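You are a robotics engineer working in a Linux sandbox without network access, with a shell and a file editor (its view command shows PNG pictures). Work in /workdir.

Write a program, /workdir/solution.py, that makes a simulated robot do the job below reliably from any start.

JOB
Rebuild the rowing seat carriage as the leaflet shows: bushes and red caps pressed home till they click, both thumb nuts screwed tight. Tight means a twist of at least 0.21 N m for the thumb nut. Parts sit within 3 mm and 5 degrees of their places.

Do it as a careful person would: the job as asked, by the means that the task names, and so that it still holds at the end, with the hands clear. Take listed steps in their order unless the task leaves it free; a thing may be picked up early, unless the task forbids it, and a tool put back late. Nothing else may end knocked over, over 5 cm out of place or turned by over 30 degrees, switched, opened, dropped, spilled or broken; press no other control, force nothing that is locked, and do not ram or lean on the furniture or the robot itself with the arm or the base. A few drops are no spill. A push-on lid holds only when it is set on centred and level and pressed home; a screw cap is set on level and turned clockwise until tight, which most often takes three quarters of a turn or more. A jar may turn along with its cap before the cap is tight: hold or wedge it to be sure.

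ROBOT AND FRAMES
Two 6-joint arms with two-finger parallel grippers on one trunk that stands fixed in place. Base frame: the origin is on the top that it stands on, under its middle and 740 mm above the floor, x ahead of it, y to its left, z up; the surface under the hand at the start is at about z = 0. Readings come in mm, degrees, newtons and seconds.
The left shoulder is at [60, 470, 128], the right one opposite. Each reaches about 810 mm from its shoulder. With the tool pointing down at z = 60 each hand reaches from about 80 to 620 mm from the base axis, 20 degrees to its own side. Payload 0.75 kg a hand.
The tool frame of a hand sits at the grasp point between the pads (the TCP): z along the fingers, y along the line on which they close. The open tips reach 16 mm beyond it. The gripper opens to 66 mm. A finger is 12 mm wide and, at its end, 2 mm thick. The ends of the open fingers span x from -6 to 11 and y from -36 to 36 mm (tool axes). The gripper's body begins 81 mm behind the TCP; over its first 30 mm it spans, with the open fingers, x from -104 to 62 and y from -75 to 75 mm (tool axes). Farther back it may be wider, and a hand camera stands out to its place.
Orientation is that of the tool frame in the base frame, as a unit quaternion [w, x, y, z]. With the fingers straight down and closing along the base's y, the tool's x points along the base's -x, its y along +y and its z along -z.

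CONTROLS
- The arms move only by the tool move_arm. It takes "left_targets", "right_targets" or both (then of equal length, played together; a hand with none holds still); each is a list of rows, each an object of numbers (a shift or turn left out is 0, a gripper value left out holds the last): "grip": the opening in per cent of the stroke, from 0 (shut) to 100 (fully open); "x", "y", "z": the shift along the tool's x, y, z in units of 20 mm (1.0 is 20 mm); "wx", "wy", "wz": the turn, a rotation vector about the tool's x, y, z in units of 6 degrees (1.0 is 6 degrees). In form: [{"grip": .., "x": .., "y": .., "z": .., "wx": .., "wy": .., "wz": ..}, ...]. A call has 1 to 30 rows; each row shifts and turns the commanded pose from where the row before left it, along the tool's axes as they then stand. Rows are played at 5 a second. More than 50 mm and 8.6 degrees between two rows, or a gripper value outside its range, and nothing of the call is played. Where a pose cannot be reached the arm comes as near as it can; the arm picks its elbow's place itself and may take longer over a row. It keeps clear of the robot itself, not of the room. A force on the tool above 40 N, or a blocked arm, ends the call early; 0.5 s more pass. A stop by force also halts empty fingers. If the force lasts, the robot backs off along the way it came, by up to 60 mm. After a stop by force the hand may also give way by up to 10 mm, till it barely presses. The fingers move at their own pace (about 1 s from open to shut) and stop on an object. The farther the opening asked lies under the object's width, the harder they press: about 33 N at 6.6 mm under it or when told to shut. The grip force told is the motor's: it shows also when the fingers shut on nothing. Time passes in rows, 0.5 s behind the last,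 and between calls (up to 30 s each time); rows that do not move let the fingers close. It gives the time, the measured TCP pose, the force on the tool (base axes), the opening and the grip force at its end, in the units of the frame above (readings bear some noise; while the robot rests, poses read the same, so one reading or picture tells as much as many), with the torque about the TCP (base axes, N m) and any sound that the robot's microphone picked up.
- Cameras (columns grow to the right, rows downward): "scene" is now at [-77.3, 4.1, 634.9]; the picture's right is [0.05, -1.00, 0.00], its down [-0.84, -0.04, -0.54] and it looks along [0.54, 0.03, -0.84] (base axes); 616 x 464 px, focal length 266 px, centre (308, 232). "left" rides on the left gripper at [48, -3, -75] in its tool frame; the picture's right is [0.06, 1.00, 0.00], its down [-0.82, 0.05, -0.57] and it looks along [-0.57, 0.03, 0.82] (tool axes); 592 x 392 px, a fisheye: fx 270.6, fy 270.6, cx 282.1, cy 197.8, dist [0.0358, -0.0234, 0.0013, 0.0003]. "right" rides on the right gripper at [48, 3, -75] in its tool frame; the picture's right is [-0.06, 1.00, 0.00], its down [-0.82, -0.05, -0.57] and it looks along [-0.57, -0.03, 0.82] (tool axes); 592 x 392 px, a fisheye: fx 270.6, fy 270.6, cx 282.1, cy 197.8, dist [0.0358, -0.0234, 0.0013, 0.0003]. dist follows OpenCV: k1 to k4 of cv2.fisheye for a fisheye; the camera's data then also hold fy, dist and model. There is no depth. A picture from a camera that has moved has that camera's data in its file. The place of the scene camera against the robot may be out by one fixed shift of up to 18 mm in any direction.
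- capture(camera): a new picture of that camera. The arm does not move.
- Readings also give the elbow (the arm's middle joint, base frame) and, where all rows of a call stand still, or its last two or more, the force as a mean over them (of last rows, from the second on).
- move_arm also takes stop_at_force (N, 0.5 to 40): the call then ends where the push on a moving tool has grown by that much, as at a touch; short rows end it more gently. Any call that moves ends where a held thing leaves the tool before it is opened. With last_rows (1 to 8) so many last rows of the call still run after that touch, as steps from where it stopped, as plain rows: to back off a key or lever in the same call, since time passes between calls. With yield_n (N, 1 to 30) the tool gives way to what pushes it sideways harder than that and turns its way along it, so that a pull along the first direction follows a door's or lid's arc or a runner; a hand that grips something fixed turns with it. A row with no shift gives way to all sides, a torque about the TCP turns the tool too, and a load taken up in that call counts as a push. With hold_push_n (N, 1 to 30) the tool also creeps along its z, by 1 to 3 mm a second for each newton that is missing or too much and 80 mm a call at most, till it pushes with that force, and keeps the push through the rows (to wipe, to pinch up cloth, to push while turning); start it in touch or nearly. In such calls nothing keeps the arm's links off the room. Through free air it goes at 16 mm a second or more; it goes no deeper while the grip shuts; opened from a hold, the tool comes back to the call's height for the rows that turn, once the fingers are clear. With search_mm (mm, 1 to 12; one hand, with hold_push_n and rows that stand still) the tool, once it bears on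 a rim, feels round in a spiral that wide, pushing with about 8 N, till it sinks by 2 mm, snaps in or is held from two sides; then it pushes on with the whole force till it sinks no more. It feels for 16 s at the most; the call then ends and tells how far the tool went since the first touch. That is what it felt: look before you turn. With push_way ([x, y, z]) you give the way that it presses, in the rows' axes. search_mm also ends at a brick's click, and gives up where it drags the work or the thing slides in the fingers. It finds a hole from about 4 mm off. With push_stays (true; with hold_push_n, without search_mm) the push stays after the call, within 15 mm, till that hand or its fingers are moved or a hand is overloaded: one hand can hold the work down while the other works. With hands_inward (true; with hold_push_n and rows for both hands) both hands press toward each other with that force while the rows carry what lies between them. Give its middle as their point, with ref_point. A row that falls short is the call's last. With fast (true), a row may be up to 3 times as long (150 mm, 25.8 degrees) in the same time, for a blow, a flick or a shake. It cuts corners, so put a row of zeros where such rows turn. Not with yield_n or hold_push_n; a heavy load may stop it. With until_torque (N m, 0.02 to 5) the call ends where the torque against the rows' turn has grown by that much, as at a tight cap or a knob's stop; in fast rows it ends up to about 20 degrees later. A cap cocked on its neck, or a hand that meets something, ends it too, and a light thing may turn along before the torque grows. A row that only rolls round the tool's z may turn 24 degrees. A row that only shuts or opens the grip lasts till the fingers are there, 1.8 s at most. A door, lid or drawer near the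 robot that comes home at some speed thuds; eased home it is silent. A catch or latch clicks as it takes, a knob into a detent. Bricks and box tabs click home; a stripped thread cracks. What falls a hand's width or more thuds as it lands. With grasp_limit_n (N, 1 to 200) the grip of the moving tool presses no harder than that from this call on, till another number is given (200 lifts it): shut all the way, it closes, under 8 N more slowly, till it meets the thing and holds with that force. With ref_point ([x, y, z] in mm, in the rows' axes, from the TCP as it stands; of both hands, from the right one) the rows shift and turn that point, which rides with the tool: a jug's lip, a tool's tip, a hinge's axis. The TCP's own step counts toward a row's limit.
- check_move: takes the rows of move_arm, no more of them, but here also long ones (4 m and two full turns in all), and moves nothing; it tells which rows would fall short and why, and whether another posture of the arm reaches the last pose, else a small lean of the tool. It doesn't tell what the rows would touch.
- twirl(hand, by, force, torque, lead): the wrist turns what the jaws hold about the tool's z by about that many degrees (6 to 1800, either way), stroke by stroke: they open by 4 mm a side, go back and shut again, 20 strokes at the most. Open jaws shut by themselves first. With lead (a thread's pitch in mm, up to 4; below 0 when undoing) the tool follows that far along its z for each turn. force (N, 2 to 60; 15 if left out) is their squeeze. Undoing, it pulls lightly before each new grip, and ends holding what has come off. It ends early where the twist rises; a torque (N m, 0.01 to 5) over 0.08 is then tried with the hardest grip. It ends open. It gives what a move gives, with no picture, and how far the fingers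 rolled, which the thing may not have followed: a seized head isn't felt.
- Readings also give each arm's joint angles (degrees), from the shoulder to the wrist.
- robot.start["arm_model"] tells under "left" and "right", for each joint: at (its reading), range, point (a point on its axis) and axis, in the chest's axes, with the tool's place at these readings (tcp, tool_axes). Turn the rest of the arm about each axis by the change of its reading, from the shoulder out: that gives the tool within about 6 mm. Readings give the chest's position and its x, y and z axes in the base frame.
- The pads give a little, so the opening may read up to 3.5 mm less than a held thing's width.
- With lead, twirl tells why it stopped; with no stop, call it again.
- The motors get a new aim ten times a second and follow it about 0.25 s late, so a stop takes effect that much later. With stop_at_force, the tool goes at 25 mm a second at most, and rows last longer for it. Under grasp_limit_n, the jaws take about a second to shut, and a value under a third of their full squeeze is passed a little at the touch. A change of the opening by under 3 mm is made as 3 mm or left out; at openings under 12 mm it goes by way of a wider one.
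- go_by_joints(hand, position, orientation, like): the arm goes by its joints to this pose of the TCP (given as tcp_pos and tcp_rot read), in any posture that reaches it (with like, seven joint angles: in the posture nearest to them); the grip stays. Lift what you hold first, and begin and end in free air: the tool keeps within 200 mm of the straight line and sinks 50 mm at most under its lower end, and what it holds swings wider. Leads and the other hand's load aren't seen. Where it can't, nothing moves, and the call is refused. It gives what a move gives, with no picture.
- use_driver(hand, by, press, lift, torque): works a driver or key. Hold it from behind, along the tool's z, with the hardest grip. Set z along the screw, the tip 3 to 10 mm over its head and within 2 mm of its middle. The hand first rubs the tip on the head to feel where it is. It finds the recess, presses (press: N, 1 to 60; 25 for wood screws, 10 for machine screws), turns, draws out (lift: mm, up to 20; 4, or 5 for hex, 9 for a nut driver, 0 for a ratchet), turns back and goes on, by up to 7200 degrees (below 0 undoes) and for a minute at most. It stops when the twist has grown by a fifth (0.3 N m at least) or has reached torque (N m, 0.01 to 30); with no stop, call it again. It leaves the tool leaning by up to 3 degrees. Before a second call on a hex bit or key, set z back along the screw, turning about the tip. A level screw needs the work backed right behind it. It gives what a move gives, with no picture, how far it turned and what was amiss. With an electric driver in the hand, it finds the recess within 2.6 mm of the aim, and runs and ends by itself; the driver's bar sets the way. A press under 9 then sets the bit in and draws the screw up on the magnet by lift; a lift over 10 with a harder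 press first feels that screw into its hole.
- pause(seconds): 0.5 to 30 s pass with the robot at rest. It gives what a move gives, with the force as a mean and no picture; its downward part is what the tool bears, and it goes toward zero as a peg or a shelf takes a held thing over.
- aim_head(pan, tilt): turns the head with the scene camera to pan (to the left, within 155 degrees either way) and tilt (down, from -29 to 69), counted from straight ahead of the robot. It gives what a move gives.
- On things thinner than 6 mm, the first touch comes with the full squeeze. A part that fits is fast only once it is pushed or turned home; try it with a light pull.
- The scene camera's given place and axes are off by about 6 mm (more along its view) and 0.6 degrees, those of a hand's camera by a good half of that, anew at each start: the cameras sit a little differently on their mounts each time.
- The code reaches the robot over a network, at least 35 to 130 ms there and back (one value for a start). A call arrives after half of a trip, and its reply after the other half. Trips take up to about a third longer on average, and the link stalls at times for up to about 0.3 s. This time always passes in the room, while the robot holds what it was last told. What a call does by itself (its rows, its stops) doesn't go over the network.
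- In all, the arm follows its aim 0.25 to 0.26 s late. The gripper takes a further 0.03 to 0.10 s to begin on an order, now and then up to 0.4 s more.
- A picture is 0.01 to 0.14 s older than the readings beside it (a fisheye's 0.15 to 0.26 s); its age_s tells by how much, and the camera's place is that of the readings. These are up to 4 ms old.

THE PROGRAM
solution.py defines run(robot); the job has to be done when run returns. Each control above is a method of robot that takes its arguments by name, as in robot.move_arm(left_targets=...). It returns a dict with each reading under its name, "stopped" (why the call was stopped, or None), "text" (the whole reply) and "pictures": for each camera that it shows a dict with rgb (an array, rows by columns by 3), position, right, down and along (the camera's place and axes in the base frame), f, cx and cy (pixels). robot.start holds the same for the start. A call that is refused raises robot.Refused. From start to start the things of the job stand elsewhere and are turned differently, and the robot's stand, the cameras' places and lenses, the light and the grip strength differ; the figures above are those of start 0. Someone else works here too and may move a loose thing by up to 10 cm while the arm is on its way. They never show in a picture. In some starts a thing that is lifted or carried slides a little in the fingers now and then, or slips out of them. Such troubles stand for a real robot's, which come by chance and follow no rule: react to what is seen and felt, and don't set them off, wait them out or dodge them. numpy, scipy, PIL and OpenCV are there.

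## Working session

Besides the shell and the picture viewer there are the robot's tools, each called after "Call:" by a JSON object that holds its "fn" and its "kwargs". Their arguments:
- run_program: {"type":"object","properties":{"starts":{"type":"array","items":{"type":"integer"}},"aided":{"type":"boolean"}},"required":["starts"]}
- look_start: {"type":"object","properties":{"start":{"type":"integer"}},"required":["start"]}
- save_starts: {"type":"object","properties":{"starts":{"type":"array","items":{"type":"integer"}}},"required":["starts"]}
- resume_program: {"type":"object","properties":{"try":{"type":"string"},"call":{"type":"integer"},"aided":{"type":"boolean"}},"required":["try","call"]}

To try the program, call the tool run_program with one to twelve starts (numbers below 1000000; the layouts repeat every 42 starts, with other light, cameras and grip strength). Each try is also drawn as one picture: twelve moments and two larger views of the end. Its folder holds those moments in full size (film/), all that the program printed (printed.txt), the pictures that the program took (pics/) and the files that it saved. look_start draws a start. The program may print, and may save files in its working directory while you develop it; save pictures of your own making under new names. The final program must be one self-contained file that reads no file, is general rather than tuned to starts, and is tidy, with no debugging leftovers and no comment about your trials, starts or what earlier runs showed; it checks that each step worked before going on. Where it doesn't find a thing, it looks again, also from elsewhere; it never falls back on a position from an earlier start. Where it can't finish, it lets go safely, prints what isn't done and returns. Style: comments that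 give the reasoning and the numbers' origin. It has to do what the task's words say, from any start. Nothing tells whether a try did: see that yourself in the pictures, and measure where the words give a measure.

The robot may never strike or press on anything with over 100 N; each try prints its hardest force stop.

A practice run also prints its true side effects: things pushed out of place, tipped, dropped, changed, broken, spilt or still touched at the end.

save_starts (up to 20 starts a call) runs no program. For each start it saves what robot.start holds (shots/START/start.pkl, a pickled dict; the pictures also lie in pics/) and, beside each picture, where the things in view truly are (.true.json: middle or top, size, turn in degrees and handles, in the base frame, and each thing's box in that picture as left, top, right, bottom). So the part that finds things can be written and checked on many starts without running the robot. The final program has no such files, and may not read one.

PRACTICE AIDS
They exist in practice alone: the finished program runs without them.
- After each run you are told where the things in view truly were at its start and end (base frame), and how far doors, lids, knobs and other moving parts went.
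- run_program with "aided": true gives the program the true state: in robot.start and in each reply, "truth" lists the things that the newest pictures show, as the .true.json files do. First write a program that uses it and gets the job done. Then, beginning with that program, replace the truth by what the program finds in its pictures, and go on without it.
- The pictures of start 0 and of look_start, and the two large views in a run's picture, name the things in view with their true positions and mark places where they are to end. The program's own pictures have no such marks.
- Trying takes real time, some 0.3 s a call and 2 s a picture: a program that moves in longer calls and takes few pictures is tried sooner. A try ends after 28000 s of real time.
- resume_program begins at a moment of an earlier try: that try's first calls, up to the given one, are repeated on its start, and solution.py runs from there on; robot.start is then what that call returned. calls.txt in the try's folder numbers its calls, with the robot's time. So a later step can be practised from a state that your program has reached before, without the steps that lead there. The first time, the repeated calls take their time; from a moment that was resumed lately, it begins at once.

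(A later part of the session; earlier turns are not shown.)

```bash
cd /workdir; cat src/60_hand*
```

```text
# ------------------------------------------------------------------ handling

class Hand(Arm):
    """An arm that keeps clear of the room while it looks, takes and puts down."""

    MARGIN = 18.0       # kept from everything on the way; fast moves stray by about 10 mm
    TOUCH = 8.0         # the force that tells a touch from the joints' friction
    TILTS = -40, 48     # with the fingertips on the table, a greater tilt brings a camera down on it

    def __init__(self, robot, hand, room):
        super().__init__(robot, hand, room.belief)
        self.room = room
        self.origin = None      # the tool pose at which the held part was taken,
        self.as_taken = None    # and the part's pose in the tool's axes just then
        # High over its own side of the table, out of the way of the scene camera and the other arm.
        self.home = self.chain.angles(pose(self.chain.shoulder * [1, 1, 0] + [170, 0, 330], leaning(0)))

    @property
    def carried(self):
        """The held part, in the base's axes."""
        return Part(self.load.kind, self.tool() @ self.load.place)

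    def shape(self, opening):
        points = gripper_points(round(opening))
        return points if self.load is None else np.vstack([points, carry(self.load.place, self.load.kind.hull)])

    def gap(self, angles, points, floor=0.0):
        """How near these tool points, or the forearm's underside, come to anything."""
        elbow, wrist, _ = self.chain.links(angles)
        points = np.vstack([carry(self.tool(angles), points), np.linspace(wrist, elbow, 10) - 35 * Z])
        return min(self.room.clearance(points).min(), points[:, 2].min() - floor)

    def nearest(self, tool, like=0.0):
        """The joint readings for a true pose, or for the nearest one within reach, without a full turn from 'like'."""
        read = tool @ invert(self.tool(self.chain.angles(tool))) @ self.chain.pose(self.chain.angles(tool))
        angles = self.solve(shifted(tool, self.chain.drawn_in(read)))
        return np.clip(like + wrap(angles - like), self.chain.low, self.chain.high)

    def route(self, goal, points):
        """Stations on the way to these joint readings: up, across as low as is safe, and down."""
        far = max(length(self.tool(goal)[:3, 3] - self.tool()[:3, 3]) / 22, abs(goal - self.angles).max() / 9)
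        times = np.linspace(0, 1, int(far) + 3)
        direct = self.angles + times[:, None] * (goal - self.angles)
        # On a long way the empty hand passes over the tallest part, since any of them may have been moved.
        floor = SEAT_ROLLER.height if self.load is None and len(times) > 6 else 0

        def station(index, lift, pull):
            tool, t = self.tool(direct[index]), times[index]
            inward = unit((self.chain.shoulder - tool[:3, 3]) * [1, 1, 0])
            return self.nearest(shifted(tool, lift * Z + pull * min(4 * t, 4 - 4 * t, 1) * inward), direct[index])

        for pull in (0, 70, 140, 210):
            lifts = [next((lift for lift in range(0, 300, 15)
                           if self.gap(station(index, lift, pull), points, floor) >= self.MARGIN), None)
                     for index in range(1, len(times) - 1)]
            if None not in lifts:
                break
        else:
            raise Trouble("no free way for the arm")
        # Each height is reached a station early and left a station late, and the way never dips in between.
        lifts = np.array([0, 0, *lifts, 0, 0])
        lifts = np.maximum.reduce([lifts[:-2], lifts[1:-1], lifts[2:]])
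        lifts = np.minimum(np.maximum.accumulate(lifts), np.maximum.accumulate(lifts[::-1])[::-1])
        way = [(0, lifts[0] / 2), *enumerate(lifts), (-1, lifts[-1] / 2)]
        return [station(index, lift, pull) for index, lift in way] + [goal]

    def travel(self, goal, opening=None):
        """Go to these joint readings through free air."""
        opening = opening if self.load is None else None
        if abs(goal - self.angles).max() < 1 and abs((opening or self.width) - self.width) < 3:
            return
        points = self.shape(max(opening or 0, self.width))
        if not self.sure and self.gap(self.angles, points) > 8:
            self.jump(self.angles)
        if not self.swing(self.route(goal, points), opening=opening):
            raise Trouble(self.reading["stopped"])

    def rest(self):
        self.travel(self.home)

    def settle(self, goal, tolerance=0.6):
        """Go straight to a near pose, then set right by the wrist what the large joints have missed."""
        if not self.sure:
            self.jump(self.angles)
        aim, leans = goal, (1.0, 0.0)
        for _ in range(6):
            if not self.slide(aim, 8, leans):
                raise Trouble(self.reading["stopped"])
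            miss = carry(goal, self.focus) - carry(self.tool(), self.focus)
            say("   settle", miss, step_to(goal, self.tool())[3:])  #DEV
            high_enough = abs(miss[2]) < 3.5
            if high_enough and length(miss[:2]) < tolerance:
                return
            aim, leans = shifted(goal, -miss[2] * high_enough * Z), (self.LEAN, self.LEAN)
            tolerance += 0.2
        if length(miss) > 8:
            raise Trouble("the arm does not get where it should")

    def lowered(self, angles, depth):
        """These joint readings, after the shoulder alone has brought the tool down by so much."""
        return angles + np.eye(6)[1] * np.degrees(depth / (500 * self.chain.levers(angles)[0]))

    def raised(self, tool, height):
        """The pose from which the shoulder alone brings the tool down to this one."""
        return self.tool(self.lowered(self.solve(tool), -height))

    def reach(self, goal, enough, force=TOUCH):
        """Go straight toward a pose until something is touched. Gives the way left to go along the tool.

        The joints' friction can feign a touch or hold the arm short, so it goes on for as long
        as it gets any farther and more than 'enough' is left.
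        """
        left = np.inf
        for _ in range(6):
            self.slide(goal, pace=5, stop_at_force=force)
            miss = carry(goal, self.focus) - carry(self.tool(), self.focus)
            left, before = miss @ goal[:3, 2], left
            say("   reach", miss, step_to(goal, self.tool())[3:], self.reading[self.hand + "_force"], (self.reading["stopped"] or "")[:5], *[l for l in self.reading["text"].splitlines() if "heard" in l])  #DEV
            self.check_load()
            if self.clicked or left < enough or left > before - 1:
                break
        return left

    def withdraw(self, distance, way=None):
        """Back off along the fingers or, with a load, straight up."""
        tool = self.tool()
        if way is None:
            way = -tool[:3, 2] if self.load is None else Z
        if not self.slide(self.tool(self.nearest(shifted(tool, distance * way), self.angles))):
            raise Trouble(self.reading["stopped"])

    def get_clear(self):
        """Back off until there is room all round. Where the robot bars the usual way, go by the roomiest one."""
        for _ in range(4):
            points = self.shape(self.width)
            if self.gap(self.angles, points) < self.MARGIN:
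                try:
                    self.withdraw(30)
                except Trouble:
                    self.withdraw(30, max(unit(spokes(8) + Z), key=lambda way: self.room.clearance(
                        carry(shifted(self.tool(), 15 * way), points)).min()))

    def awkwardness(self, tool, points, skip=None, back=(0, 15, 40)):
        """A cost for working at this pose, from the joints' limits and the room left round the gripper."""
        line = [shifted(tool, -distance * tool[:3, 2]) for distance in back]
        angles = [self.solve(line[0], 1), self.solve(line[-1], 1)]
        slack = min(map(self.chain.slack, angles))
        barred = any(length(step_to(tool, other) * [0.4, 0.4, 0.2, 1, 1, 1]) < 28 for other in self.barred)
        if slack < 1 or barred or abs(angles[0][5] - angles[1][5]) > 90:
            return np.inf
        gap = self.room.clearance(np.array([carry(place, points) for place in line]), skip).min()
        roll = abs(angles[0][5]) / 300 + abs(angles[0][5] - self.angles[5]) / 500
        return 2 * ramp(slack, 14, 0) ** 2 + roll + (max(12 - gap, 0) / 5) ** 2

    # -------------------------------------------------------------- looking

    def look(self):
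        """A picture in which the held part, too, is marked as hiding the room."""
        view = self.picture()
        if self.load is not None:
            self.see_load(view)
            view.cover(view.pixels(carry(invert(self.mount()) @ self.load.place, self.load.kind.hull)))
        return view

    def look_from(self, tool, opening=STROKE):
        """Take a picture from this tool pose or, to be safe, from farther back along the fingers or higher up."""
        points, best = self.shape(opening), (np.inf, None)
        for shift in [*np.outer(range(0, 250, 15), -tool[:3, 2]), *np.outer(range(15, 400, 15), Z)]:
            if length(shift) < best[0]:
                angles = self.nearest(shifted(tool, shift))
                gap = self.gap(angles, points)
                # Beside something tall no height gives the full margin, and a third of it has to do.
                cost = length(shift) + 8 * max(self.MARGIN - gap, 0)
                best = (cost, angles) if gap > self.MARGIN / 3 and cost < best[0] else best
        if best[1] is not None:
            self.travel(best[1], opening)
        return self.look()

    def look_down(self, point, height, aside=0.0):
        """A picture of a point's surroundings from above. The camera sees best a little ahead of the fingers."""
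        axes = leaning(heading(point - self.chain.shoulder) + aside)
        return self.look_from(pose(point + axes @ [0.2 * height, 0, -height], axes))

    def fit_load(self, view):
        """The held part's pose in the fingers, and the share of its edges that fit.

        It can slide along the fingers and turn about their closing line.
        """
        load, pivot = self.load, pose([PAD_X, 0, TIP - 5])
        # The plate's weight also twists it in the pads, and a knob turns until two of its ribs lie on each.
        spread = np.array([1.5, 0.3, 1.5, 3 if load.kind is PLATE else 0.5, 1.3, 6 if load.kind.flutes else 0.4])
        held = invert(pivot) @ self.as_taken
        squared = Part(load.kind, nudge(pivot, step_to(load.place @ invert(held), pivot) * (spread > 1)) @ held)
        place, share = fit_part(view, self.mount(), squared, spread, pivot[:3, 3])
        # A larger slide is believed only if it fits clearly better and leaves the part between the fingertips.
        for scale, reaches in (([2, 1, 2, 1.5, 4, 1], (7, 5, 3, 2)), ([3.5, 1, 3.5, 3, 12, 1], (20, 12, 5, 3, 2))):
            if share < 0.78:
                wider = fit_part(view, self.mount(), squared, spread * scale, pivot[:3, 3], reaches)
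                if wider[1] > share + 0.12 and load.kind.distance(carry(invert(wider[0]), [PAD_X, 0, TIP - 2])) < 2:
                    place, share = wider
        return place, share

    def see_load(self, view):
        """Learn how the part sits in the fingers and, if it may have fallen before, which way up it is."""
        self.check_load()
        load = self.load
        place, share = self.fit_load(view)
        if load.kind in self.room.upset and share > 0.45 and wrong_end(view, self.mount(), load.kind, place):
            say("   wrong end in the fingers", share)  #DEV
            load.place = self.as_taken = Part(load.kind, self.as_taken).turned(180 * Y)
            place, share = self.fit_load(view)
        say("   load", load.kind.name, share, place[:3, 3], place[:3, 2] * 57.3, self.width)  #DEV
        if share > 0.45:
            load.place, load.close = place, True
        elif load.kind is PLATE and not load.close:
            raise Trouble("the side plate is not seen in the fingers")

    def see_frame(self, view):
        """Refine the belief from the outline of the frame. True if it was seen."""
        belief, lid = self.belief, self.room.lid
        view = view.without(self.room.silhouettes(view, self.room.on_frame()))
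        strength = any_change if lid else to_wood

        def edges_of(place):
            return covered_edges(place, lid.place) if lid else DECK_EDGES

        def place_of(state):
            return invert(self.camera(state)) @ belief.frame(state)

        start = search_edges(view, edges_of(place_of(belief.mean)), place_of, belief.mean, belief.cov, greyness(view))
        fit = max((fit_edges(view, edges_of, place_of, belief.mean, belief.cov, (4, 2.5, 1.5), strength, state)
                   for state in (start, belief.mean)), key=lambda fit: fit.share)
        before = invert(belief.frame()) @ self.tool()  #DEV
        keep("frame", view, eye=view.pose, result=invert(place_of(fit.state)), share=fit.share)  #DEV
        if fit.share > 0.52:
            belief.mean, belief.cov = fit.state, fit.cov
        say("   frame", self.hand, fit.share, fit.count, step_to(invert(belief.frame()) @ self.tool(), before))  #DEV
        return fit.share > 0.52

    def get_bearings(self):
        """Look at the frame from several postures, which shows the errors of the joints."""
        seen = 0
        for yaw, tilt in ((0, 0), (-45, 10), (45, 25)):
            middle = carry(self.belief.frame(), DECK * Z)
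            for more in range(0, 45, 5):
                axes = leaning(heading(middle - self.chain.shoulder) + yaw, tilt + more)
                tool = pose(middle - (150 + more) * axes[:, 2], axes)
                if self.chain.slack(self.solve(tool)) > 3:
                    break
            self.belief.loosen("frame", [0.2, 0.2, 0.1])
            seen += self.see_frame(self.look_from(tool))
        if seen < 2:
            raise Trouble(f"the {self.hand} hand's camera does not find the frame")

    # -------------------------------------------------------------- taking and putting down

    @staticmethod
    def grasp(part, yaw, tilt):
        """The tool pose that takes a round part across its axis, or the side plate by the middle of its flange."""
        kind = part.kind
        if kind is PLATE:
            axes = leaning(yaw, tilt)
            flange = [kind.half[0] - kind.thickness / 2, 0, kind.thickness + 7.5]
            return part.place @ pose(flange - axes @ [PAD_X, 0, TIP - 5], axes)
        hold = kind.holds[0 if part.lies or part.axis[2] > 0 else -1]
        depth = min((kind.height - hold) / 2, 5)
        # A part that lies is taken by its middle, unless one end is the wider.
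        off_middle = (hold + depth - kind.height / 2) * (part.axis * (kind.side < 90) if part.lies else Z)
        if kind.flutes and not part.lies:
            yaw -= (yaw - heading(part.place[:3, 0]) + 22.5) % 45 - 22.5
        axes = leaning(yaw, tilt)
        # A nut is taken on the wrist's axis, about which it will be turned.
        tool = pose(part.middle + off_middle - axes @ [0 if kind.flutes else PAD_X, 0, TIP - depth], axes)
        lowest = carry(tool, finger_corners(0, 1)[:4])[:, 2].min()
        return shifted(tool, max(part.middle[2] - kind.rise(part.axis) + 1.5 - lowest, 0) * Z)

    @staticmethod
    def above(part, tool, gap):
        """The tool drawn back along the fingers until their tips are this far above the part's top."""
        top = carry(part.place, part.kind.hull)[:, 2].max()
        return shifted(tool, (top + gap - carry(tool, TIP * Z)[2]) / tool[2, 2] * tool[:3, 2])

    @staticmethod
    def skew(kind, axis):
        """The tool's tilt at which a part stands upright that has this axis in the tool's axes."""
        tilt = heading([-axis[2], -axis[0]])
        return wrap(2 * tilt) / 2 if kind.reversible else tilt

    def grasp_cost(self, part, yaw, tilt):
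        """A part taken askew has to be stood up and taken again; one taken upside down, to be laid down before that."""
        if part.kind is PLATE:
            return abs(tilt) / 8
        skew = self.skew(part.kind, part.axis @ leaning(yaw, tilt))
        # A part that falls up to 7 degrees short of upright rights itself when it is let go.
        beyond = max(self.TILTS[0] - skew, skew - self.TILTS[1]) - 7
        if beyond < 0:
            return 3 * (abs(skew) > 6) + abs(skew) / 20 + (part.lies and tilt > 24)
        return 16 + tilt / 50 if beyond < 90 else np.inf

    def best_grasp(self, part, limit=np.inf, failed=()):
        """Cost, yaw and tilt of the least awkward grasp, if it costs less than the limit.

        A grasp costs more for each of the failed tool poses that it is turned like.
        """
        if part.kind is PLATE:
            yaws = [90, -90]
        elif part.lies:
            yaws = heading(part.axis) + np.array([0, 180])
        else:
            yaws = heading(part.middle - self.chain.shoulder) + np.arange(-165, 166, 15)
        points, best = gripper_points(round(part.kind.opening)), (limit, None, None)
        for cost, *grasp in sorted((self.grasp_cost(part, yaw, tilt), yaw, tilt)
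                                   for yaw in yaws for tilt in (0, 12, -12, 24, -24, 36, *self.TILTS)):
            if cost >= best[0]:
                break
            tool = self.grasp(part, *grasp)
            cost += self.awkwardness(tool, points, part) + 8 * sum(length(step_to(tool, other)[3:]) < 20 for other in failed)
            if cost < best[0]:
                best = cost, *grasp
        return best

    def grip(self, opening):
        self.play([{"grip": float(np.clip(100 * opening / STROKE, 0, 100))}])

    def holds(self, kind):
        """Whether the fingers are as far apart as this kind of part keeps them; the pads give by up to 3.5 mm."""
        return self.width > max(kind.widths[0] - 5, 1.5) and "left the tool" not in (self.reading["stopped"] or "")

    def check_load(self):
        if self.load is not None and not self.holds(self.load.kind):
            raise Trouble(f"the {self.load.kind.name} has slipped from the fingers")

    def take(self, part, tool):
        """Close the fingers on a part from a pose close above it."""
        self.settle(self.above(part, tool, 7), 1.5)
        short = self.reach(tool, 3)
        if short < -3:
            self.settle(tool, 1.5)
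        # Fingers that have come down on something beside the part may still be low enough to take it.
        above_tips = carry(part.place, part.kind.hull)[:, 2].max() - carry(self.tool(), TIP * Z)[2]
        if short > (9 if above_tips > 7 and part.kind is not PLATE else 4):
            raise Trouble(f"the fingers met something above the {part.kind.name}")
        self.grip(0)
        say("   grip", self.width, self.reading[self.hand + "_grip_force"], self.reading[self.hand + "_force"])  #DEV
        if not self.holds(part.kind) or self.width > part.kind.widths[1] + 2:
            self.grip(part.kind.opening)
            raise Trouble(f"the fingers missed the {part.kind.name}")
        # Closing centres the part between the pads and squares it to them.
        miss = step_to(invert(self.tool()) @ tool, pose()) * [1, 0, 1, 0, 1, 0]
        self.origin, self.as_taken = tool, nudge(pose(), miss) @ invert(tool) @ part.place
        self.load = Part(part.kind, self.as_taken)

    def let_go(self):
        """Open the fingers and draw them back over the part's top."""
        part, self.load = self.carried, None
        self.grip(self.width + 11)
        self.withdraw(length(self.above(part, self.tool(), 22)[:3, 3] - self.tool()[:3, 3]))

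    def setting_down(self, foot, yaw):
        """The tool pose, with this heading, in which the held part stands on a point or, if it cannot, lies there."""
        load = self.load
        tilt = self.skew(load.kind, load.axis)
        if not self.TILTS[0] - 15 < tilt < self.TILTS[1] + 15:
            tilt -= 90 * np.sign(tilt)
        axes = leaning(yaw, np.clip(tilt, *self.TILTS))
        return pose(foot + load.kind.rise(axes @ load.axis) * Z - axes @ load.middle, axes)

    def as_left(self, tool):
        """The held part as it will rest when it is let go at this tool pose."""
        part = Part(self.load.kind, tool @ self.load.place)
        part.ends_known = part.lies     # the ends of one that stands are easily told again
        axes = turn(Z * heading(part.axis)) @ turn(Y * part.kind.side * part.lies)
        middle = part.middle * [1, 1, 0] + part.kind.rise(axes[:, 2]) * Z
        part.place = pose(middle - axes[:, 2] * part.kind.height / 2, axes)
        return part

    def put_down(self, foot, yaw):
        self.travel(self.solve(self.setting_down(foot + 25 * Z, yaw)))
        self.look()
        if self.reach(self.setting_down(foot - 8 * Z, yaw), 10, force=5) > 16:
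            raise Trouble(f"something is in the way of the {self.load.kind.name}")
        self.room.loose.append(self.as_left(self.tool()))
        self.let_go()

    def put_back(self):
        self.travel(self.nearest(shifted(self.origin, 50 * Z)))
        self.reach(shifted(self.origin, -5 * Z), 7, force=5)
        self.let_go()
```

```bash
cd /workdir; sed -n 290,330p src/70_job*; echo ------; cat src/50_room*
```

```text
    THREAD = 1700.0     # the degrees from the start of a nut's thread to its seat

    def on_pin(self, step, height, yaw=0.0):
        return self.belief.frame() @ pose([step.pin.x, step.pin.y, height], turn(Z * yaw))

    def holding_at(self, step, height, yaw):
        """The tool pose in which the held part is on its pin at this height."""
        return self.on_pin(step, height, yaw) @ invert(self.right.load.place)

    def tips_at(self, step, height, yaw):
        """The tool pose in which the fingertips straddle a pin at this height."""
        return self.on_pin(step, height, yaw) @ pose([PAD_X, 0, TIP], leaning(0))

    def best_yaw(self, step, tool_at, opening, tried=()):
        """The turn about a pin at which the gripper has room and its camera sees the frame.

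        tool_at(yaw) is the lowest pose; tried lists the headings from which it has not worked.
        """
        hand, points = self.right, gripper_points(round(opening))
        inward = heading(self.belief.frame()[:3, 3] - self.on_pin(step, 0)[:3, 3])

        def cost(yaw):
            tool = tool_at(yaw)
            facing = heading(-tool[:3, 0])
            again = sum(abs(wrap(facing - other)) < 40 for other in tried)
            # A nut needs enough roll ahead of it to take its thread before it is first let go.
            wound = max(hand.chain.angles(tool)[5] + 30, 0) / 50 if step.kind is NUT and hand.load else 0
            return (hand.awkwardness(tool, points, step.pin, (0, 25, step.pin.top - step.seat + 20))
                    + abs(wrap(facing - inward)) / 150 + 2 * again + wound)

        return min(range(0, 360, 15), key=cost)

    def aim(self, step):
        """Bring the held part to just above its pin. Gives its turn about the pin."""
        hand, top = self.right, step.pin.top
        if step.kind is PLATE:
            # The plate hides what is under it, so the look is taken with it held off to one side.
            yaw, aside = 0, -80 * self.belief.frame()[:3, 0]
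        else:
            yaw = self.best_yaw(step, lambda yaw: self.holding_at(step, step.seat, yaw), hand.width + 11, self.tried)
            aside = 0
------


# ------------------------------------------------------------------ what stands where

class Part:
    """A part, its pose, and how well it last matched a picture."""

    def __init__(self, kind, place, score=1.0, close=False):
        self.kind, self.place, self.score = kind, place, score
        self.close = close          # whether a hand's camera has just seen it
        self.sure = score > 0.68    # whether it has ever matched as only real parts do
        self.ends_known = False     # whether it is certain which end is its top

    @property
    def middle(self):
        return carry(self.place, Z * self.kind.height / 2)

    @property
    def axis(self):
        return self.place[:3, 2]

    @property
    def lies(self):
        return abs(self.axis[2]) < 0.8

    @property
    def shape(self):
        return ROUGH_PLATE if self.kind is PLATE and not self.close else self.kind

    def continues(self, old):
        """Take over what is known from an earlier sight of this part."""
        self.sure |= old.sure
        if old.ends_known and abs(self.axis @ old.axis) > 0.85:
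            self.place, self.ends_known = self.place if self.axis @ old.axis > 0 else self.end_for_end(), True

    def end_for_end(self):
        """The pose of a round part that rests in the same place with its ends swapped."""
        return self.turned(180 * (Z if self.lies else self.place[:3, 0]))

    def turned(self, vector):
        """The part's pose after a turn about its middle."""
        axes = turn(vector) @ self.place[:3, :3]
        return pose(self.middle - axes[:, 2] * self.kind.height / 2, axes)

    def resting(self, axes, eye):
        """The pose in which a round part would rest with these axes, and be seen from the eye where it is seen now."""
        kind = self.kind
        seen = self.middle + self.axis * kind.hub / 2
        up = kind.rise(axes[:, 2]) - kind.rise(self.axis) + (axes[2, 2] - self.axis[2]) * kind.hub / 2
        return pose(seen + (seen - eye) * up / (seen - eye)[2] - axes[:, 2] * (kind.height + kind.hub) / 2, axes)


class Room:
    """The loose parts, the work so far, and a map of how high anything else on the table may be."""

    LEVEL = 5.0
    CEILING = 300.0
    # The robot's own body, with the 8 mm by which it keeps clear of itself: the scene camera's mast,
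    # which leans back over the table, and the feet of the arms.
    BODY = [(pose(), Post(51, 45)), (pose(), Post(38, 95)), (pose([8, 0, 0], turn(Y * -8)), Post(27, 620)),
            *((pose([60, y, 0]), foot) for y in (470, -470) for foot in (Post(110, 78), Post(52, 160)))]

    def __init__(self, belief):
        self.belief = belief
        self.fitted = []        # Parts, in the frame's axes
        self.upset = set()      # the kinds of which a part may have fallen over
        self.unseen = np.ones(GROUND.shape[:2], bool)       # the cells where no view has shown the table
        self.clutter = np.zeros(GROUND.shape[:2], bool)     # the large patches of them: leaflets and racks
        self.clear()

    def clear(self):
        self.loose = []         # Parts, in the base's axes
        self.heights = np.full(GROUND.shape[:2], self.CEILING)
        self.field = None

    @property
    def lid(self):
        """The side plate once it is fitted, else None."""
        return next((part for part in self.fitted if part.kind is PLATE), None)

    def on_frame(self, skip=None):
        """Pose and shape of the pins and the parts that show on them, but for one pin with its stack."""
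        floor = self.lid.place[2, 3] if self.lid else DECK
        things = [(pose([pin.x, pin.y, floor]), Post(pin.radius, pin.top - floor)) for pin in AXLES + THIN_PINS]
        things += [(part.place, part.kind) for part in self.fitted if part is not self.lid and part.place[2, 3] >= floor]
        return [(self.belief.frame() @ place, shape) for place, shape in things
                if not isinstance(skip, Pin) or length(place[:2, 3] - skip[:2]) > 1]

    def things(self, skip=None):
        """Pose and shape of all that has a model, but for one loose part or one pin. Doubtful parts are left to the map."""
        frame = self.belief.frame()
        things = [*self.BODY, (frame, Box([*-TRAY_HALF, 0], [*TRAY_HALF, DECK])), *self.on_frame(skip)]
        if self.lid:
            things += [(frame, Box([*-PLATE.half, 0], [*PLATE.half, self.lid.place[2, 3]])), (frame @ self.lid.place, PLATE)]
        return things + [(part.place, part.shape) for part in self.loose if part is not skip and part.sure]

    @staticmethod
    def silhouettes(view, things):
        """For each of these things, pixels whose hull it fills. What reaches right up to the lens is left out."""
        hulls = [carry(place, shape.hull) for place, shape in things]
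        return [view.project((points[:, None] + points) / 2).reshape(-1, 2) for points in hulls
                if (carry(invert(view.pose), points)[:, 2] > 30).all()]

    def carve(self, view, reach=np.inf, doubt=3):
        """Lower the map wherever this view sees the table through the air above a cell.

        doubt is how far, in pixels, the view's aim may be off.
        """
        table = (cv2.GaussianBlur(view.table, (0, 0), 0.8) > 0.4).astype(np.uint8)
        if self.field is None:
            self.find_edges_of_table(view, table)
        # What has a model of its own is not mapped.
        for pixels in self.silhouettes(view, self.things()):
            hull = cv2.convexHull(pixels.astype(np.int32))
            cv2.fillConvexPoly(table, hull, 1)
            cv2.polylines(table, [hull], True, 1, 2 * doubt + 4)
        table = cv2.morphologyEx(table, cv2.MORPH_CLOSE, np.ones((3, 3)))
        table = cv2.erode(table * view.usable, disc(doubt))
        cells = np.nonzero((self.heights > 0) & (length(GROUND - view.pose[:3, 3]) < reach))
        points, heights = GROUND[cells], self.heights[cells]
        for level in np.arange(0, min(self.CEILING, view.pose[2, 3] - 20), self.LEVEL):
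            open_cells = np.flatnonzero(heights > level)
            if len(open_cells):
                heights[open_cells[sample(table, view.project(points[open_cells] + Z * level)) > 0.5]] = level
        self.heights[cells] = heights
        if self.field is None:
            self.lean_leaflet()
        self.find_clutter()
        layers = [np.full(self.heights.shape, 99, np.float32)]
        for level in np.arange(0, self.CEILING + 1, self.LEVEL):
            free = (self.heights <= level).astype(np.uint8)
            outside, inside = (np.minimum(cv2.distanceTransform(mask, cv2.DIST_L2, 3), 25) for mask in (free, 1 - free))
            aside = CELL * (outside - inside)
            layers.append(np.minimum(np.clip(aside, -20, 99), np.maximum(layers[-1], -self.LEVEL) + self.LEVEL))
        self.field = np.array(layers[1:])

    def find_edges_of_table(self, view, table):
        """The table stands square to the robot, against a wall, and runs on to the left. The floor is no obstacle."""
        wood = cv2.morphologyEx((sample(table, view.project(GROUND)) > 0).astype(np.uint8), cv2.MORPH_OPEN, np.ones((7, 7)))
        x, y = (np.ma.array(GROUND[..., axis], mask=wood == 0) for axis in (0, 1))
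        # The arms and the leaflets hide up to two thirds of an edge.
        near, self.wall, right = (np.percentile(ends.compressed(), share)
                                  for ends, share in ((x.min(0), 20), (x.max(0), 85), (y.min(1), 20)))
        self.top = (x.data > near + 20) & (x.data < self.wall - 20) & (y.data > right + 20)
        self.heights[~self.top] = 0
        # Only the leaflets along the wall are tall. The other job's largest plate stands 120 mm high.
        self.heights[self.top & (x.data < self.wall - 200)] = 150

    def lean_leaflet(self):
        """The leaflet behind the frame leans back by 30 degrees, which no view from the front can show."""
        offset = GROUND - self.belief.frame()[:3, 3]
        tall = (self.heights > 100) & (offset[..., 0] > TRAY_HALF[0]) & (abs(offset[..., 1]) < 300)
        self.heights[tall] = np.minimum(self.heights, 5 + 2 * CELL * np.cumsum(tall, 0))[tall]

    def find_clutter(self):
        """The largest part with its shadow covers some 8000 square mm of the table; the other job's rack, twice that."""
        self.unseen &= (self.heights > 0) | ~self.top
        solid = cv2.morphologyEx((self.unseen & self.top).astype(np.uint8), cv2.MORPH_OPEN, disc(3))
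        _, labels, sizes, _ = cv2.connectedComponentsWithStats(solid)
        self.clutter = (sizes[labels, cv2.CC_STAT_AREA] * CELL ** 2 > 10000) & (solid > 0)

    def clearance(self, points, skip=None):
        """Distance of each point from everything but the table, up to 40 mm."""
        levels = np.clip(points[..., 2] // self.LEVEL, 0, len(self.field) - 1).astype(int)
        above = np.maximum(points[..., 2] - self.CEILING, 0)
        least = np.minimum(self.field[(levels, *cells_of(points))] + above, 40)
        # What lies to the left of the map is unknown, and is treated like the wall.
        least = np.minimum(least, ([self.wall, GROUND[0, -1, 1]] - points[..., :2]).min(-1))
        low, high = points.reshape(-1, 3).min(0) - 40, points.reshape(-1, 3).max(0) + 40
        for place, shape in self.things(skip):
            hull = carry(place, shape.hull)
            if (hull.max(0) > low).all() and (hull.min(0) < high).all():
                least = np.minimum(least, shape.distance(carry(invert(place), points)))
        return least

    def on_table(self, points):
        """Whether points lie well within the table's edge, and not in the clutter."""
        return (self.top & IN_REACH & ~self.clutter)[cells_of(points)]

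    def spare(self, kind):
        return (1 if kind is PLATE else 2) - sum(part.kind is kind for part in self.fitted)

    def find_parts(self, view, reach):
        """The loose round parts that this view shows within reach of the camera."""
        eye = view.pose[:3, 3]
        ground = GROUND[(length(GROUND - eye) < reach) & IN_REACH]
        offset = abs(carry(invert(self.belief.frame()), ground)[:, :2])
        on_tray = (offset < TRAY_HALF - 2).all(1)
        ground[on_tray, 2] = DECK
        if self.lid:
            ground[(offset < PLATE.half).all(1), 2] = self.lid.place[2, 3] + PLATE.thickness
        view = view.without(self.silhouettes(view, self.on_frame()))
        found = []
        for kind in filter(self.spare, KINDS):
            attitudes, where = (kind.attitudes(15), ground) if kind in self.upset else ([np.eye(3)], ground[~on_tray])
            for score, place in spot(view, kind, where, attitudes):
                # A match in the clutter is most likely a drawing or belongs to the other job; a white one
                # on the frame is most likely its glare.
                glare = kind is SEAT_ROLLER and Part(kind, place).middle[2] > DECK
                score *= 0.55 if glare or self.clutter[cells_of(place[:3, 3])] else 1
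                found.append(Part(kind, place, score, length(place[:3, 3] - eye) < 230))
        # Of two matches in one place, or on one spot of the picture, the better one holds.
        seen, rest = [], view.without([])
        for part in sorted(found, key=lambda part: -part.score):
            apart = all(length(part.middle[:2] - other.middle[:2]) > part.kind.radius + other.kind.radius for other in seen)
            if apart and sample(rest.usable - view.usable, view.project([part.middle]))[0] > -0.5:
                seen.append(part)
                rest.cover(view.project(carry(part.place, part.kind.hull)), 1)
        return seen

    def notice(self, view, reach=np.inf):
        """Bring the list of loose parts up to date. A part leaves it only for a better match, or for the bare table."""
        seen = self.find_parts(view, reach)
        plates = [part for part in self.loose if part.kind is PLATE]
        known = []
        for old in (part for part in self.loose if part.kind is not PLATE):
            old.close = False
            # A part that lies may have rolled on a little.
            ways = {part: length(part.middle[:2] - old.middle[:2]) for part in seen}
            rivals = [part for part in seen if ways[part] < (30 + 30 * old.lies if part.kind is old.kind else 18)]
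            again = min((part for part in rivals if part.kind is old.kind), key=ways.get, default=None)
            around = old.middle + np.vstack([radius * spokes(8) for radius in (0.7 * old.kind.radius, old.kind.radius + 6)])
            if again:
                again.continues(old)
            elif sample(view.table, view.project(around)).mean() < 0.9 and all(part.score < old.score for part in rivals):
                known.append(old)
                seen = [part for part in seen if part not in rivals]
        self.loose = plates + seen + known
```

```bash
cd /workdir; cat src/45_parts* src/47_plate*
```

```text
# ------------------------------------------------------------------ the round parts

class Kind(Post):
    """A kind of round part. Its axes: origin in the middle of its underside, z up its bore.

    profile lists (radius, height) from within the bore, over the underside, up the outside and in over the top.
    holds tells how high the fingertips take it when it stands upright and, unless both ends are alike,
    upside down. side is how far its axis is off upright when it lies, flutes the depth of a knob's eight hollows,
    and hub the height up to which it is bare steel instead of having its tint.
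    mark tells its ends apart: two radii, and the log ratio of their lightness on its top and on its underside.
    """

    burden = 1.0    # the factor by which its weight adds to an arm's sag

    def __init__(self, name, tint, holds, profile, side=90.0, flutes=0.0, hub=0.0, mark=None):
        self.name, self.tint, self.holds, self.side = name, tint, holds, side
        self.flutes, self.hub, self.mark = flutes, hub, mark
        self.profile = np.array(profile, float)
        super().__init__(*self.profile.max(0))
        self.outside = self.profile[self.profile[:, 1].argmin() + 1:self.profile[:, 1].argmax() + 1]
        self.reversible = len(holds) == 1
        self.widths = 2 * (self.outside[:, 0].min() + 0.8), 2 * self.radius
        self.opening = 2 * self.radius + 12     # of the fingers that are to take it
        self.mesh = self.fluted(self.profile[:, :1], spokes(48))[..., None] * spokes(48) + self.profile[:, None, 1:] * Z
        self.round_way = np.roll(self.mesh, -1, 1) - self.mesh
        self.rims = self.mesh + self.round_way / 2
        self.facets = np.cross(self.round_way[1:] + self.round_way[:-1], np.diff(self.rims, axis=0))
        self.normals = unit(self.facets)

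    def fluted(self, radius, points):
        """A radius of the profile, less the knob's hollow in the direction of these points."""
        wave = np.sin(4 * np.arctan2(points[..., 1], points[..., 0]))
        return radius - self.flutes * wave ** 2 * (radius > 10)

    def attitudes(self, spacing):
        """The axes with which it can rest on the table: upright, upside down, and lying at headings this far apart."""
        # A knob can also stay level on two of its ribs.
        lying = [turn(Z * yaw) @ turn(Y * side) for side in [90] * (self.flutes > 0) + [self.side]
                 for yaw in range(0, 180 if self.reversible else 360, spacing)]
        return [np.eye(3)] + [turn(Y * 180)] * (not self.reversible) + lying

    def rise(self, axis):
        """How high its middle is above the surface on which it rests with this axis."""
        return (self.profile[:, 0] * length(axis[:2]) - (self.profile[:, 1] - self.height / 2) * axis[2]).max()

    def contains(self, points):
        """Whether points lie well within the part's material."""
        radius = self.fluted(np.interp(points[..., 2], self.outside[:, 1], self.outside[:, 0], 0, 0), points)
        off_axis, off_middle = length(points[..., :2]), abs(points[..., 2] - self.height / 2)
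        return (off_axis < radius - 0.2) & (off_axis > self.profile[-1, 0] + 0.3) & (off_middle < self.height / 2 - 0.9)

    def hides(self, points, eye):
        """Whether the part is between these points and the eye."""
        toward = points[..., None, :] + np.geomspace(1, 60, 24)[:, None] * unit(eye - points)[..., None, :]
        return self.contains(toward).any(-1)

    def edges(self, place):
        """The outline and the dark mouth of the bore, for a camera in which the part has this pose."""
        eye = invert(place)[:3, 3]
        facing = ((eye - self.rims[:-1]) * self.normals).sum(-1) > 0
        folds = facing[:-1] != facing[1:]
        folds[0] = facing[1]
        if self.profile[-1, 0] > 0:
            folds[-1] = facing[-2]
        found = [Edges(self.rims[1:-1][folds], unit(self.round_way[1:-1][folds]),
                       (self.normals[:-1] + self.normals[1:])[folds])]
        for i, j in np.argwhere((facing != np.roll(facing, 1, 1)) & (np.diff(self.profile[:, 1]) > 3)[:, None]):
            found.append(straight(self.mesh[i, j], self.mesh[i + 1, j],
                                  self.normals[i, j] + self.normals[i, j - 1], 2.5, 1))
        edges = joined(found)
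        return only(edges, ~self.hides(edges.points, eye))


def bored(low_bore, outside, high_bore=0.0):
    """A profile from its outside and its bores; their mouths have a chamfer of 0.8 mm."""
    top = outside[-1][1]
    mouth = [(high_bore + 0.8, top), (high_bore, top - 0.8), (high_bore, top - 2)] if high_bore else [(0, top)]
    return [(low_bore, 2), (low_bore, 0.8), (low_bore + 0.8, 0), *outside, *mouth]


def tube(outer, bore, height):
    return bored(bore, [(outer - 0.8, 0), (outer, 0.8), (outer, height - 0.8), (outer - 0.8, height)], bore)


RING = Kind("spacer ring", "black", [1.5], tube(11, 6.5, 8))
SEAT_ROLLER = Kind("seat roller", "white", [28, 28],
                   bored(6.5, [(24, 0), (24.6, 0.8), (22.8, 6), (22.8, 44), (24.6, 49), (24, 49.7)], 9.9),
                   mark=(8.3, 14, -0.5, 0.1))
BUSH = Kind("bronze bush", "bronze", [9, 8.5],
            bored(6.5, [(8.2, 0), (9, 0.8), (9, 12), (13.3, 12.01), (14, 12.7), (14, 15.3), (13.3, 16)], 6.5), side=67)
GUIDE_ROLLER = Kind("guide roller", "blue", [7], tube(15.7, 4.5, 22))
SLEEVE = Kind("spacer sleeve", "black", [22], tube(8, 4.5, 40))
NUT = Kind("thumb nut", "black", [13, 1.5],
           bored(4.4, [(8.2, 0), (9, 0.8), (9, 8.8), (15.55, 12.8), (15.55, 23.9), (14.4, 25)]),
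           side=66, flutes=1.43, hub=8.8)
CAP = Kind("push cap", "red", [4, 4], bored(4, [(8.87, 0), (8.87, 13.5), (6.4, 16)]), mark=(2, 5.8, 0, -0.7))
KINDS = [RING, SEAT_ROLLER, BUSH, GUIDE_ROLLER, SLEEVE, NUT, CAP]


def likeness(view, tint):
    """From 0 to 1, how much each pixel has a part's colour."""
    red, yellow, light = cv2.split(view.tones)
    warm = red + yellow
    if tint == "grey":
        return greyness(view) * ramp(light, -1.3, -0.9)
    if tint == "blue":
        return ramp(-warm, 0.55, 0.95)
    if tint == "red":
        return ramp(red, 0.2, 0.45) * ramp(red - yellow, 0.2, 0.45)
    if tint == "bronze":
        return ramp(yellow + 0.3 * np.clip(-light, 0, 1), 0.2, 0.45) * ramp(yellow - red, -0.15, 0)
    if tint == "white":
        return ramp(0.2 * light - warm, 0.1, 0.25) * ramp(light, -0.55, -0.2) * ramp(-warm, 1.0, 0.8)
    return ramp(-light - 0.6 * np.clip(warm, -0.5, 0.5), 0.35, 0.75) * ramp(abs(warm + 0.15), 0.75, 0.55)


def match(view, like, kind, middles, axis=Z):
    """How well a part would fit the picture at each of these places: its colour within, and not without."""
    sight = middles - view.pose[:3, 3]
    # The margin is a pixel, or the change in size that 8 mm of error in range would make. A part that
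    # lies needs more, as its heading is only tried in steps.
    slack = 1 + 4 * kind.radius / length(sight) + 0.03 * kind.height * length(axis[:2])
    margin = np.maximum(1.1 * length(sight) / view.focal[0], slack)[:, None, None]
    across = unit(np.cross(sight, axis + 1e-3 * X))
    ways = (spokes(14)[:, :1] * across[:, None] + spokes(14)[:, 1:2] * np.cross(across, unit(sight))[:, None])
    along = ways @ axis
    radial = ways - along[..., None] * axis
    profile = kind.outside[kind.outside[:, 1] >= kind.hub] - [0, kind.height / 2]
    extreme = profile[(length(radial)[..., None] * profile[:, 0] + along[..., None] * profile[:, 1]).argmax(-1)]
    rim = extreme[..., :1] * unit(radial) + extreme[..., 1:] * axis
    rim, ways = (np.hstack([a, (a + np.roll(a, 1, 1)) / 2]) for a in (rim, ways))
    inner, outer, around = (view.project(middles[:, None] + rim + k * margin * ways) for k in (-1, 1, 3))
    seen = sample(view.usable, inner) * sample(view.usable, outer)
    contrast = ((sample(like, inner) - sample(like, outer)) * seen).sum(1) / np.maximum(seen.sum(1), 20)
    # Parts rest on the table or the frame; their drawings in the leaflet and the things in the rack do not.
    return contrast * np.maximum(ramp(sample(view.table, around).mean(1), 0, 0.4), middles[:, 2] > DECK)


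def spot(view, kind, ground, attitudes, least=0.35):
    """Parts of this kind that rest on the ground points with one of these sets of axes, as (score, pose)."""
    like = likeness(view, kind.tint)
    rough = cv2.dilate(like * view.usable, np.ones((5, 5)))
    rises = [kind.rise(axes[:, 2]) * Z for axes in attitudes]
    probes = view.project(ground[:, None] + 0.8 * kind.height * Z + 0.7 * kind.radius * spokes(4))
    likely = sample(rough, probes).mean(1) > 0.5
    if len(attitudes) > 1:
        likely |= sample(rough, view.project(ground + rises[-1])) > 0.5
    # The leaflet, the floor and the robot are large patches of white or black; no part lies in the midst of one.
    wide = view.project(ground[:, None] + rises[0] + (kind.radius + kind.height / 2 + 8) * spokes(8))
    ground = ground[likely & (sample(like, wide).mean(1) < 0.6)]
    if not len(ground):
        return []
    scores = np.hstack([[match(view, like, kind, chunk + rise, axes[:, 2]) for axes, rise in zip(attitudes, rises)]
                        for chunk in np.array_split(ground, len(ground) // 2000 + 1)])
    fine = np.stack(np.meshgrid(*[np.arange(-3, 3.1, 0.75)] * 2, [0]), -1).reshape(-1, 3)
    found = []
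    while scores.max() > 0.5 * least and len(found) < 8:
        near = length(ground - ground[scores.max(0).argmax()]) < 1.2 * kind.radius + 8
        options = []
        for row in {0, min(1, len(rises) - 1), *np.argsort(-scores[:, near].max(1))[:4]}:
            axes, middles = attitudes[row], ground[near][scores[row, near].argmax()] + rises[row] + fine
            refined = match(view, like, kind, middles, axes[:, 2])
            options.append((refined.max(), pose(middles[refined.argmax()] - axes[:, 2] * kind.height / 2, axes)))
        # Of so many ways to lie, one often does a little better by chance than the right way to stand.
        found.append(max(options, key=lambda option: option[0] + np.interp(option[1][2, 2], [-1, 0, 0.5, 1], [0.05, 0, 0, 0.06])))
        scores[:, near] = -1
    return [(score, place) for score, place in found if score > least]


def miscoloured(view, eye, kind, place):
    """The share of a part's visible surface that has its tint where its steel hub should be, or lacks it elsewhere."""
    viewpoint = carry(invert(place), eye[:3, 3])
    points = np.linspace(kind.rims[:-1], kind.rims[1:], 7)[1::2]
    pixels = view.pixels(carry(invert(eye) @ place, points))
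    areas = np.maximum((unit(viewpoint - points) * kind.facets).sum(-1), 0) * ~kind.hides(points, viewpoint)
    areas *= sample(view.usable, pixels)
    return (areas * abs(sample(likeness(view, kind.tint), pixels) - (points[..., 2] > kind.hub))).sum() / (areas.sum() + 1)


def wrong_end(view, eye, kind, place):
    """Whether the end that a camera at the pose eye sees is not the one that the part's pose says it is.

    A seat roller shows its dark counterbore on top, and a cap its hole underneath.
    """
    sight = unit(carry(invert(place), eye[:3, 3]) - Z * kind.height / 2)[2]
    if kind.mark is None or abs(sight) < 0.6:
        return False
    *radii, top, underside = kind.mark
    rings = (carry(invert(eye) @ place, radius * spokes(16) + (sight > 0) * kind.height * Z) for radius in radii)
    inner, outer = (np.median(sample(view.tones[..., 2], view.pixels(ring))) for ring in rings)
    return (abs(inner - outer - top) < abs(inner - outer - underside)) != (sight > 0)


def fit_part(view, eye, part, spread, pivot=None, reaches=(7, 5, 3, 2)):
    """Refine a part's pose for a camera at the pose eye. Gives the pose and the share of its edges that fit.

    The pose is uncertain by this spread of steps, which turn about the pivot or else the part's middle.
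    """
    kind, centre = part.kind, pose(part.middle if pivot is None else pivot)
    held = invert(centre) @ part.place
    mean, cov = np.zeros(6), np.diag(np.square(spread, dtype=float))
    # A knob's flutes repeat every 45 degrees, so it is tried at three turns.
    turns = [np.r_[0, 0, 0, yaw * part.axis] for yaw in ((0, -15, 15) if kind.flutes else (0,))]

    def place_of(step):
        return invert(eye) @ nudge(centre, step) @ held

    def best_from(start):
        return max((fit_edges(view, kind.edges, place_of, mean, cov, (*reaches[2:], 1.5), state=start + step)
                    for step in turns), key=merit)

    def merit(fit):
        return fit.share - 0.01 * np.square(fit.state / (np.array(spread) + 0.1)).sum()

    fit = best_from(mean)
    if fit.share < 0.8:
        edges = kind.edges(place_of(mean))
        start = search_edges(view, only(edges, edges.points[:, 2] >= kind.hub), place_of, mean, cov,
                             likeness(view, kind.tint), reaches)
        fit = max(fit, best_from(start), key=merit)
    keep("part", view, eye=eye, kind=kind.name, place=part.place, spread=spread, pivot=pivot, result=eye @ place_of(fit.state), share=fit.share)  #DEV
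    return eye @ place_of(fit.state), fit.share * min(fit.count / 20, 1)


# ------------------------------------------------------------------ the side plate

class Plate:
    """The side plate. Its axes: origin in the middle of its underside, x toward the flange, y along its length."""

    name, tint, flutes, hub, mark, burden = "side plate", "grey", 0, 0, None, 1.45
    half = np.array([59.0, 95.0])
    thickness, height, hole = 4.0, 22.0, 4.4
    widths, opening = (thickness, thickness), 17.0

    def __init__(self):
        self.boxes = [Box([*-self.half, 0], [*self.half, self.thickness]),
                      Box([self.half[0] - self.thickness, -self.half[1], 0], [*self.half, self.height])]
        sheet = np.array(list(product(np.linspace(-1, 1, 7), np.linspace(-1, 1, 11), [0]))) * [*self.half, 0]
        self.hull = np.vstack([sheet, sheet[-11:] + self.height * Z])

    def distance(self, points):
        return np.minimum(*(box.distance(points) for box in self.boxes))

    def edges(self, place):
        """The outline and the holes, for a camera in which the plate has this pose."""
        eye, ring = invert(place)[:3, 3], spokes(14)
        found = [Edges([pin.x, pin.y, self.thickness] + self.hole * ring, np.cross(Z, ring), -ring)
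                 for pin in AXLES + THIN_PINS]
        for box in self.boxes:
            for start, end in combinations(box.hull, 2):
                # Of the two faces that meet in an edge of the outline, one is seen and one is not.
                faces = np.where(start == box.high, 1, -1) * (start == end)
                if abs(faces).sum() == 2 and ((eye - start) * faces > 0).sum() == 1 and length(end - start) > 5:
                    found.append(straight(start, end, faces, 6, 3.5))
        edges = joined(found)
        hidden = np.zeros(len(edges.points), bool)
        for box in self.boxes:
            entry, leave = np.sort([(end - edges.points) / (eye - edges.points + 1e-9) for end in (box.low, box.high)], 0)
            hidden |= np.maximum(entry.max(1), 0.002) < leave.min(1)
        return only(edges, ~hidden)


PLATE = Plate()
# Seen only from afar, the plate may have its flange on either side and lean on something.
ROUGH_PLATE = Box([*-PLATE.half - 8, -10], [*PLATE.half + 8, 45])


def covered_edges(place, lid):
    """The outline of the frame with the side plate at the pose lid, for a camera in which the frame has this pose.

    Where the plate is seen against the frame's own grey its edge is too faint, and is left out.
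    """
    eye, plate = invert(place)[:3, 3], PLATE.edges(place @ lid)

    def clear_of(half, height, edges):
        crossing = eye + (edges.points - eye) * (height - eye[2]) / (edges.points[:, 2:] - eye[2])
        return only(edges, (abs(crossing[:, :2]) > half + 1).any(1))

    return joined([clear_of(DECK_HALF, DECK, plate._replace(points=carry(lid, plate.points))),
                   clear_of(PLATE.half, lid[2, 3], clear_of(PLATE.half, lid[2, 3] + PLATE.thickness, DECK_EDGES))])


def spot_plate(view, where):
    """Rough place and yaw of a grey sheet with wood all round it, within the cells 'where'. None if there is none."""
    pixels = view.project(GROUND + 12 * Z)
    grey = sample(likeness(view, PLATE.tint) * view.usable, pixels) * where
    wood = sample(np.maximum(view.table, brownness(view)) * view.usable, pixels)
    score, place, yaw = best_rectangle([(grey - wood, PLATE.half, 0, 1), (wood - grey, PLATE.half + 18, 16, 1)],
                                       range(-90, 90, 6))
    return pose([*place, 9], turn(Z * yaw)) if score > 0.6 else None
```

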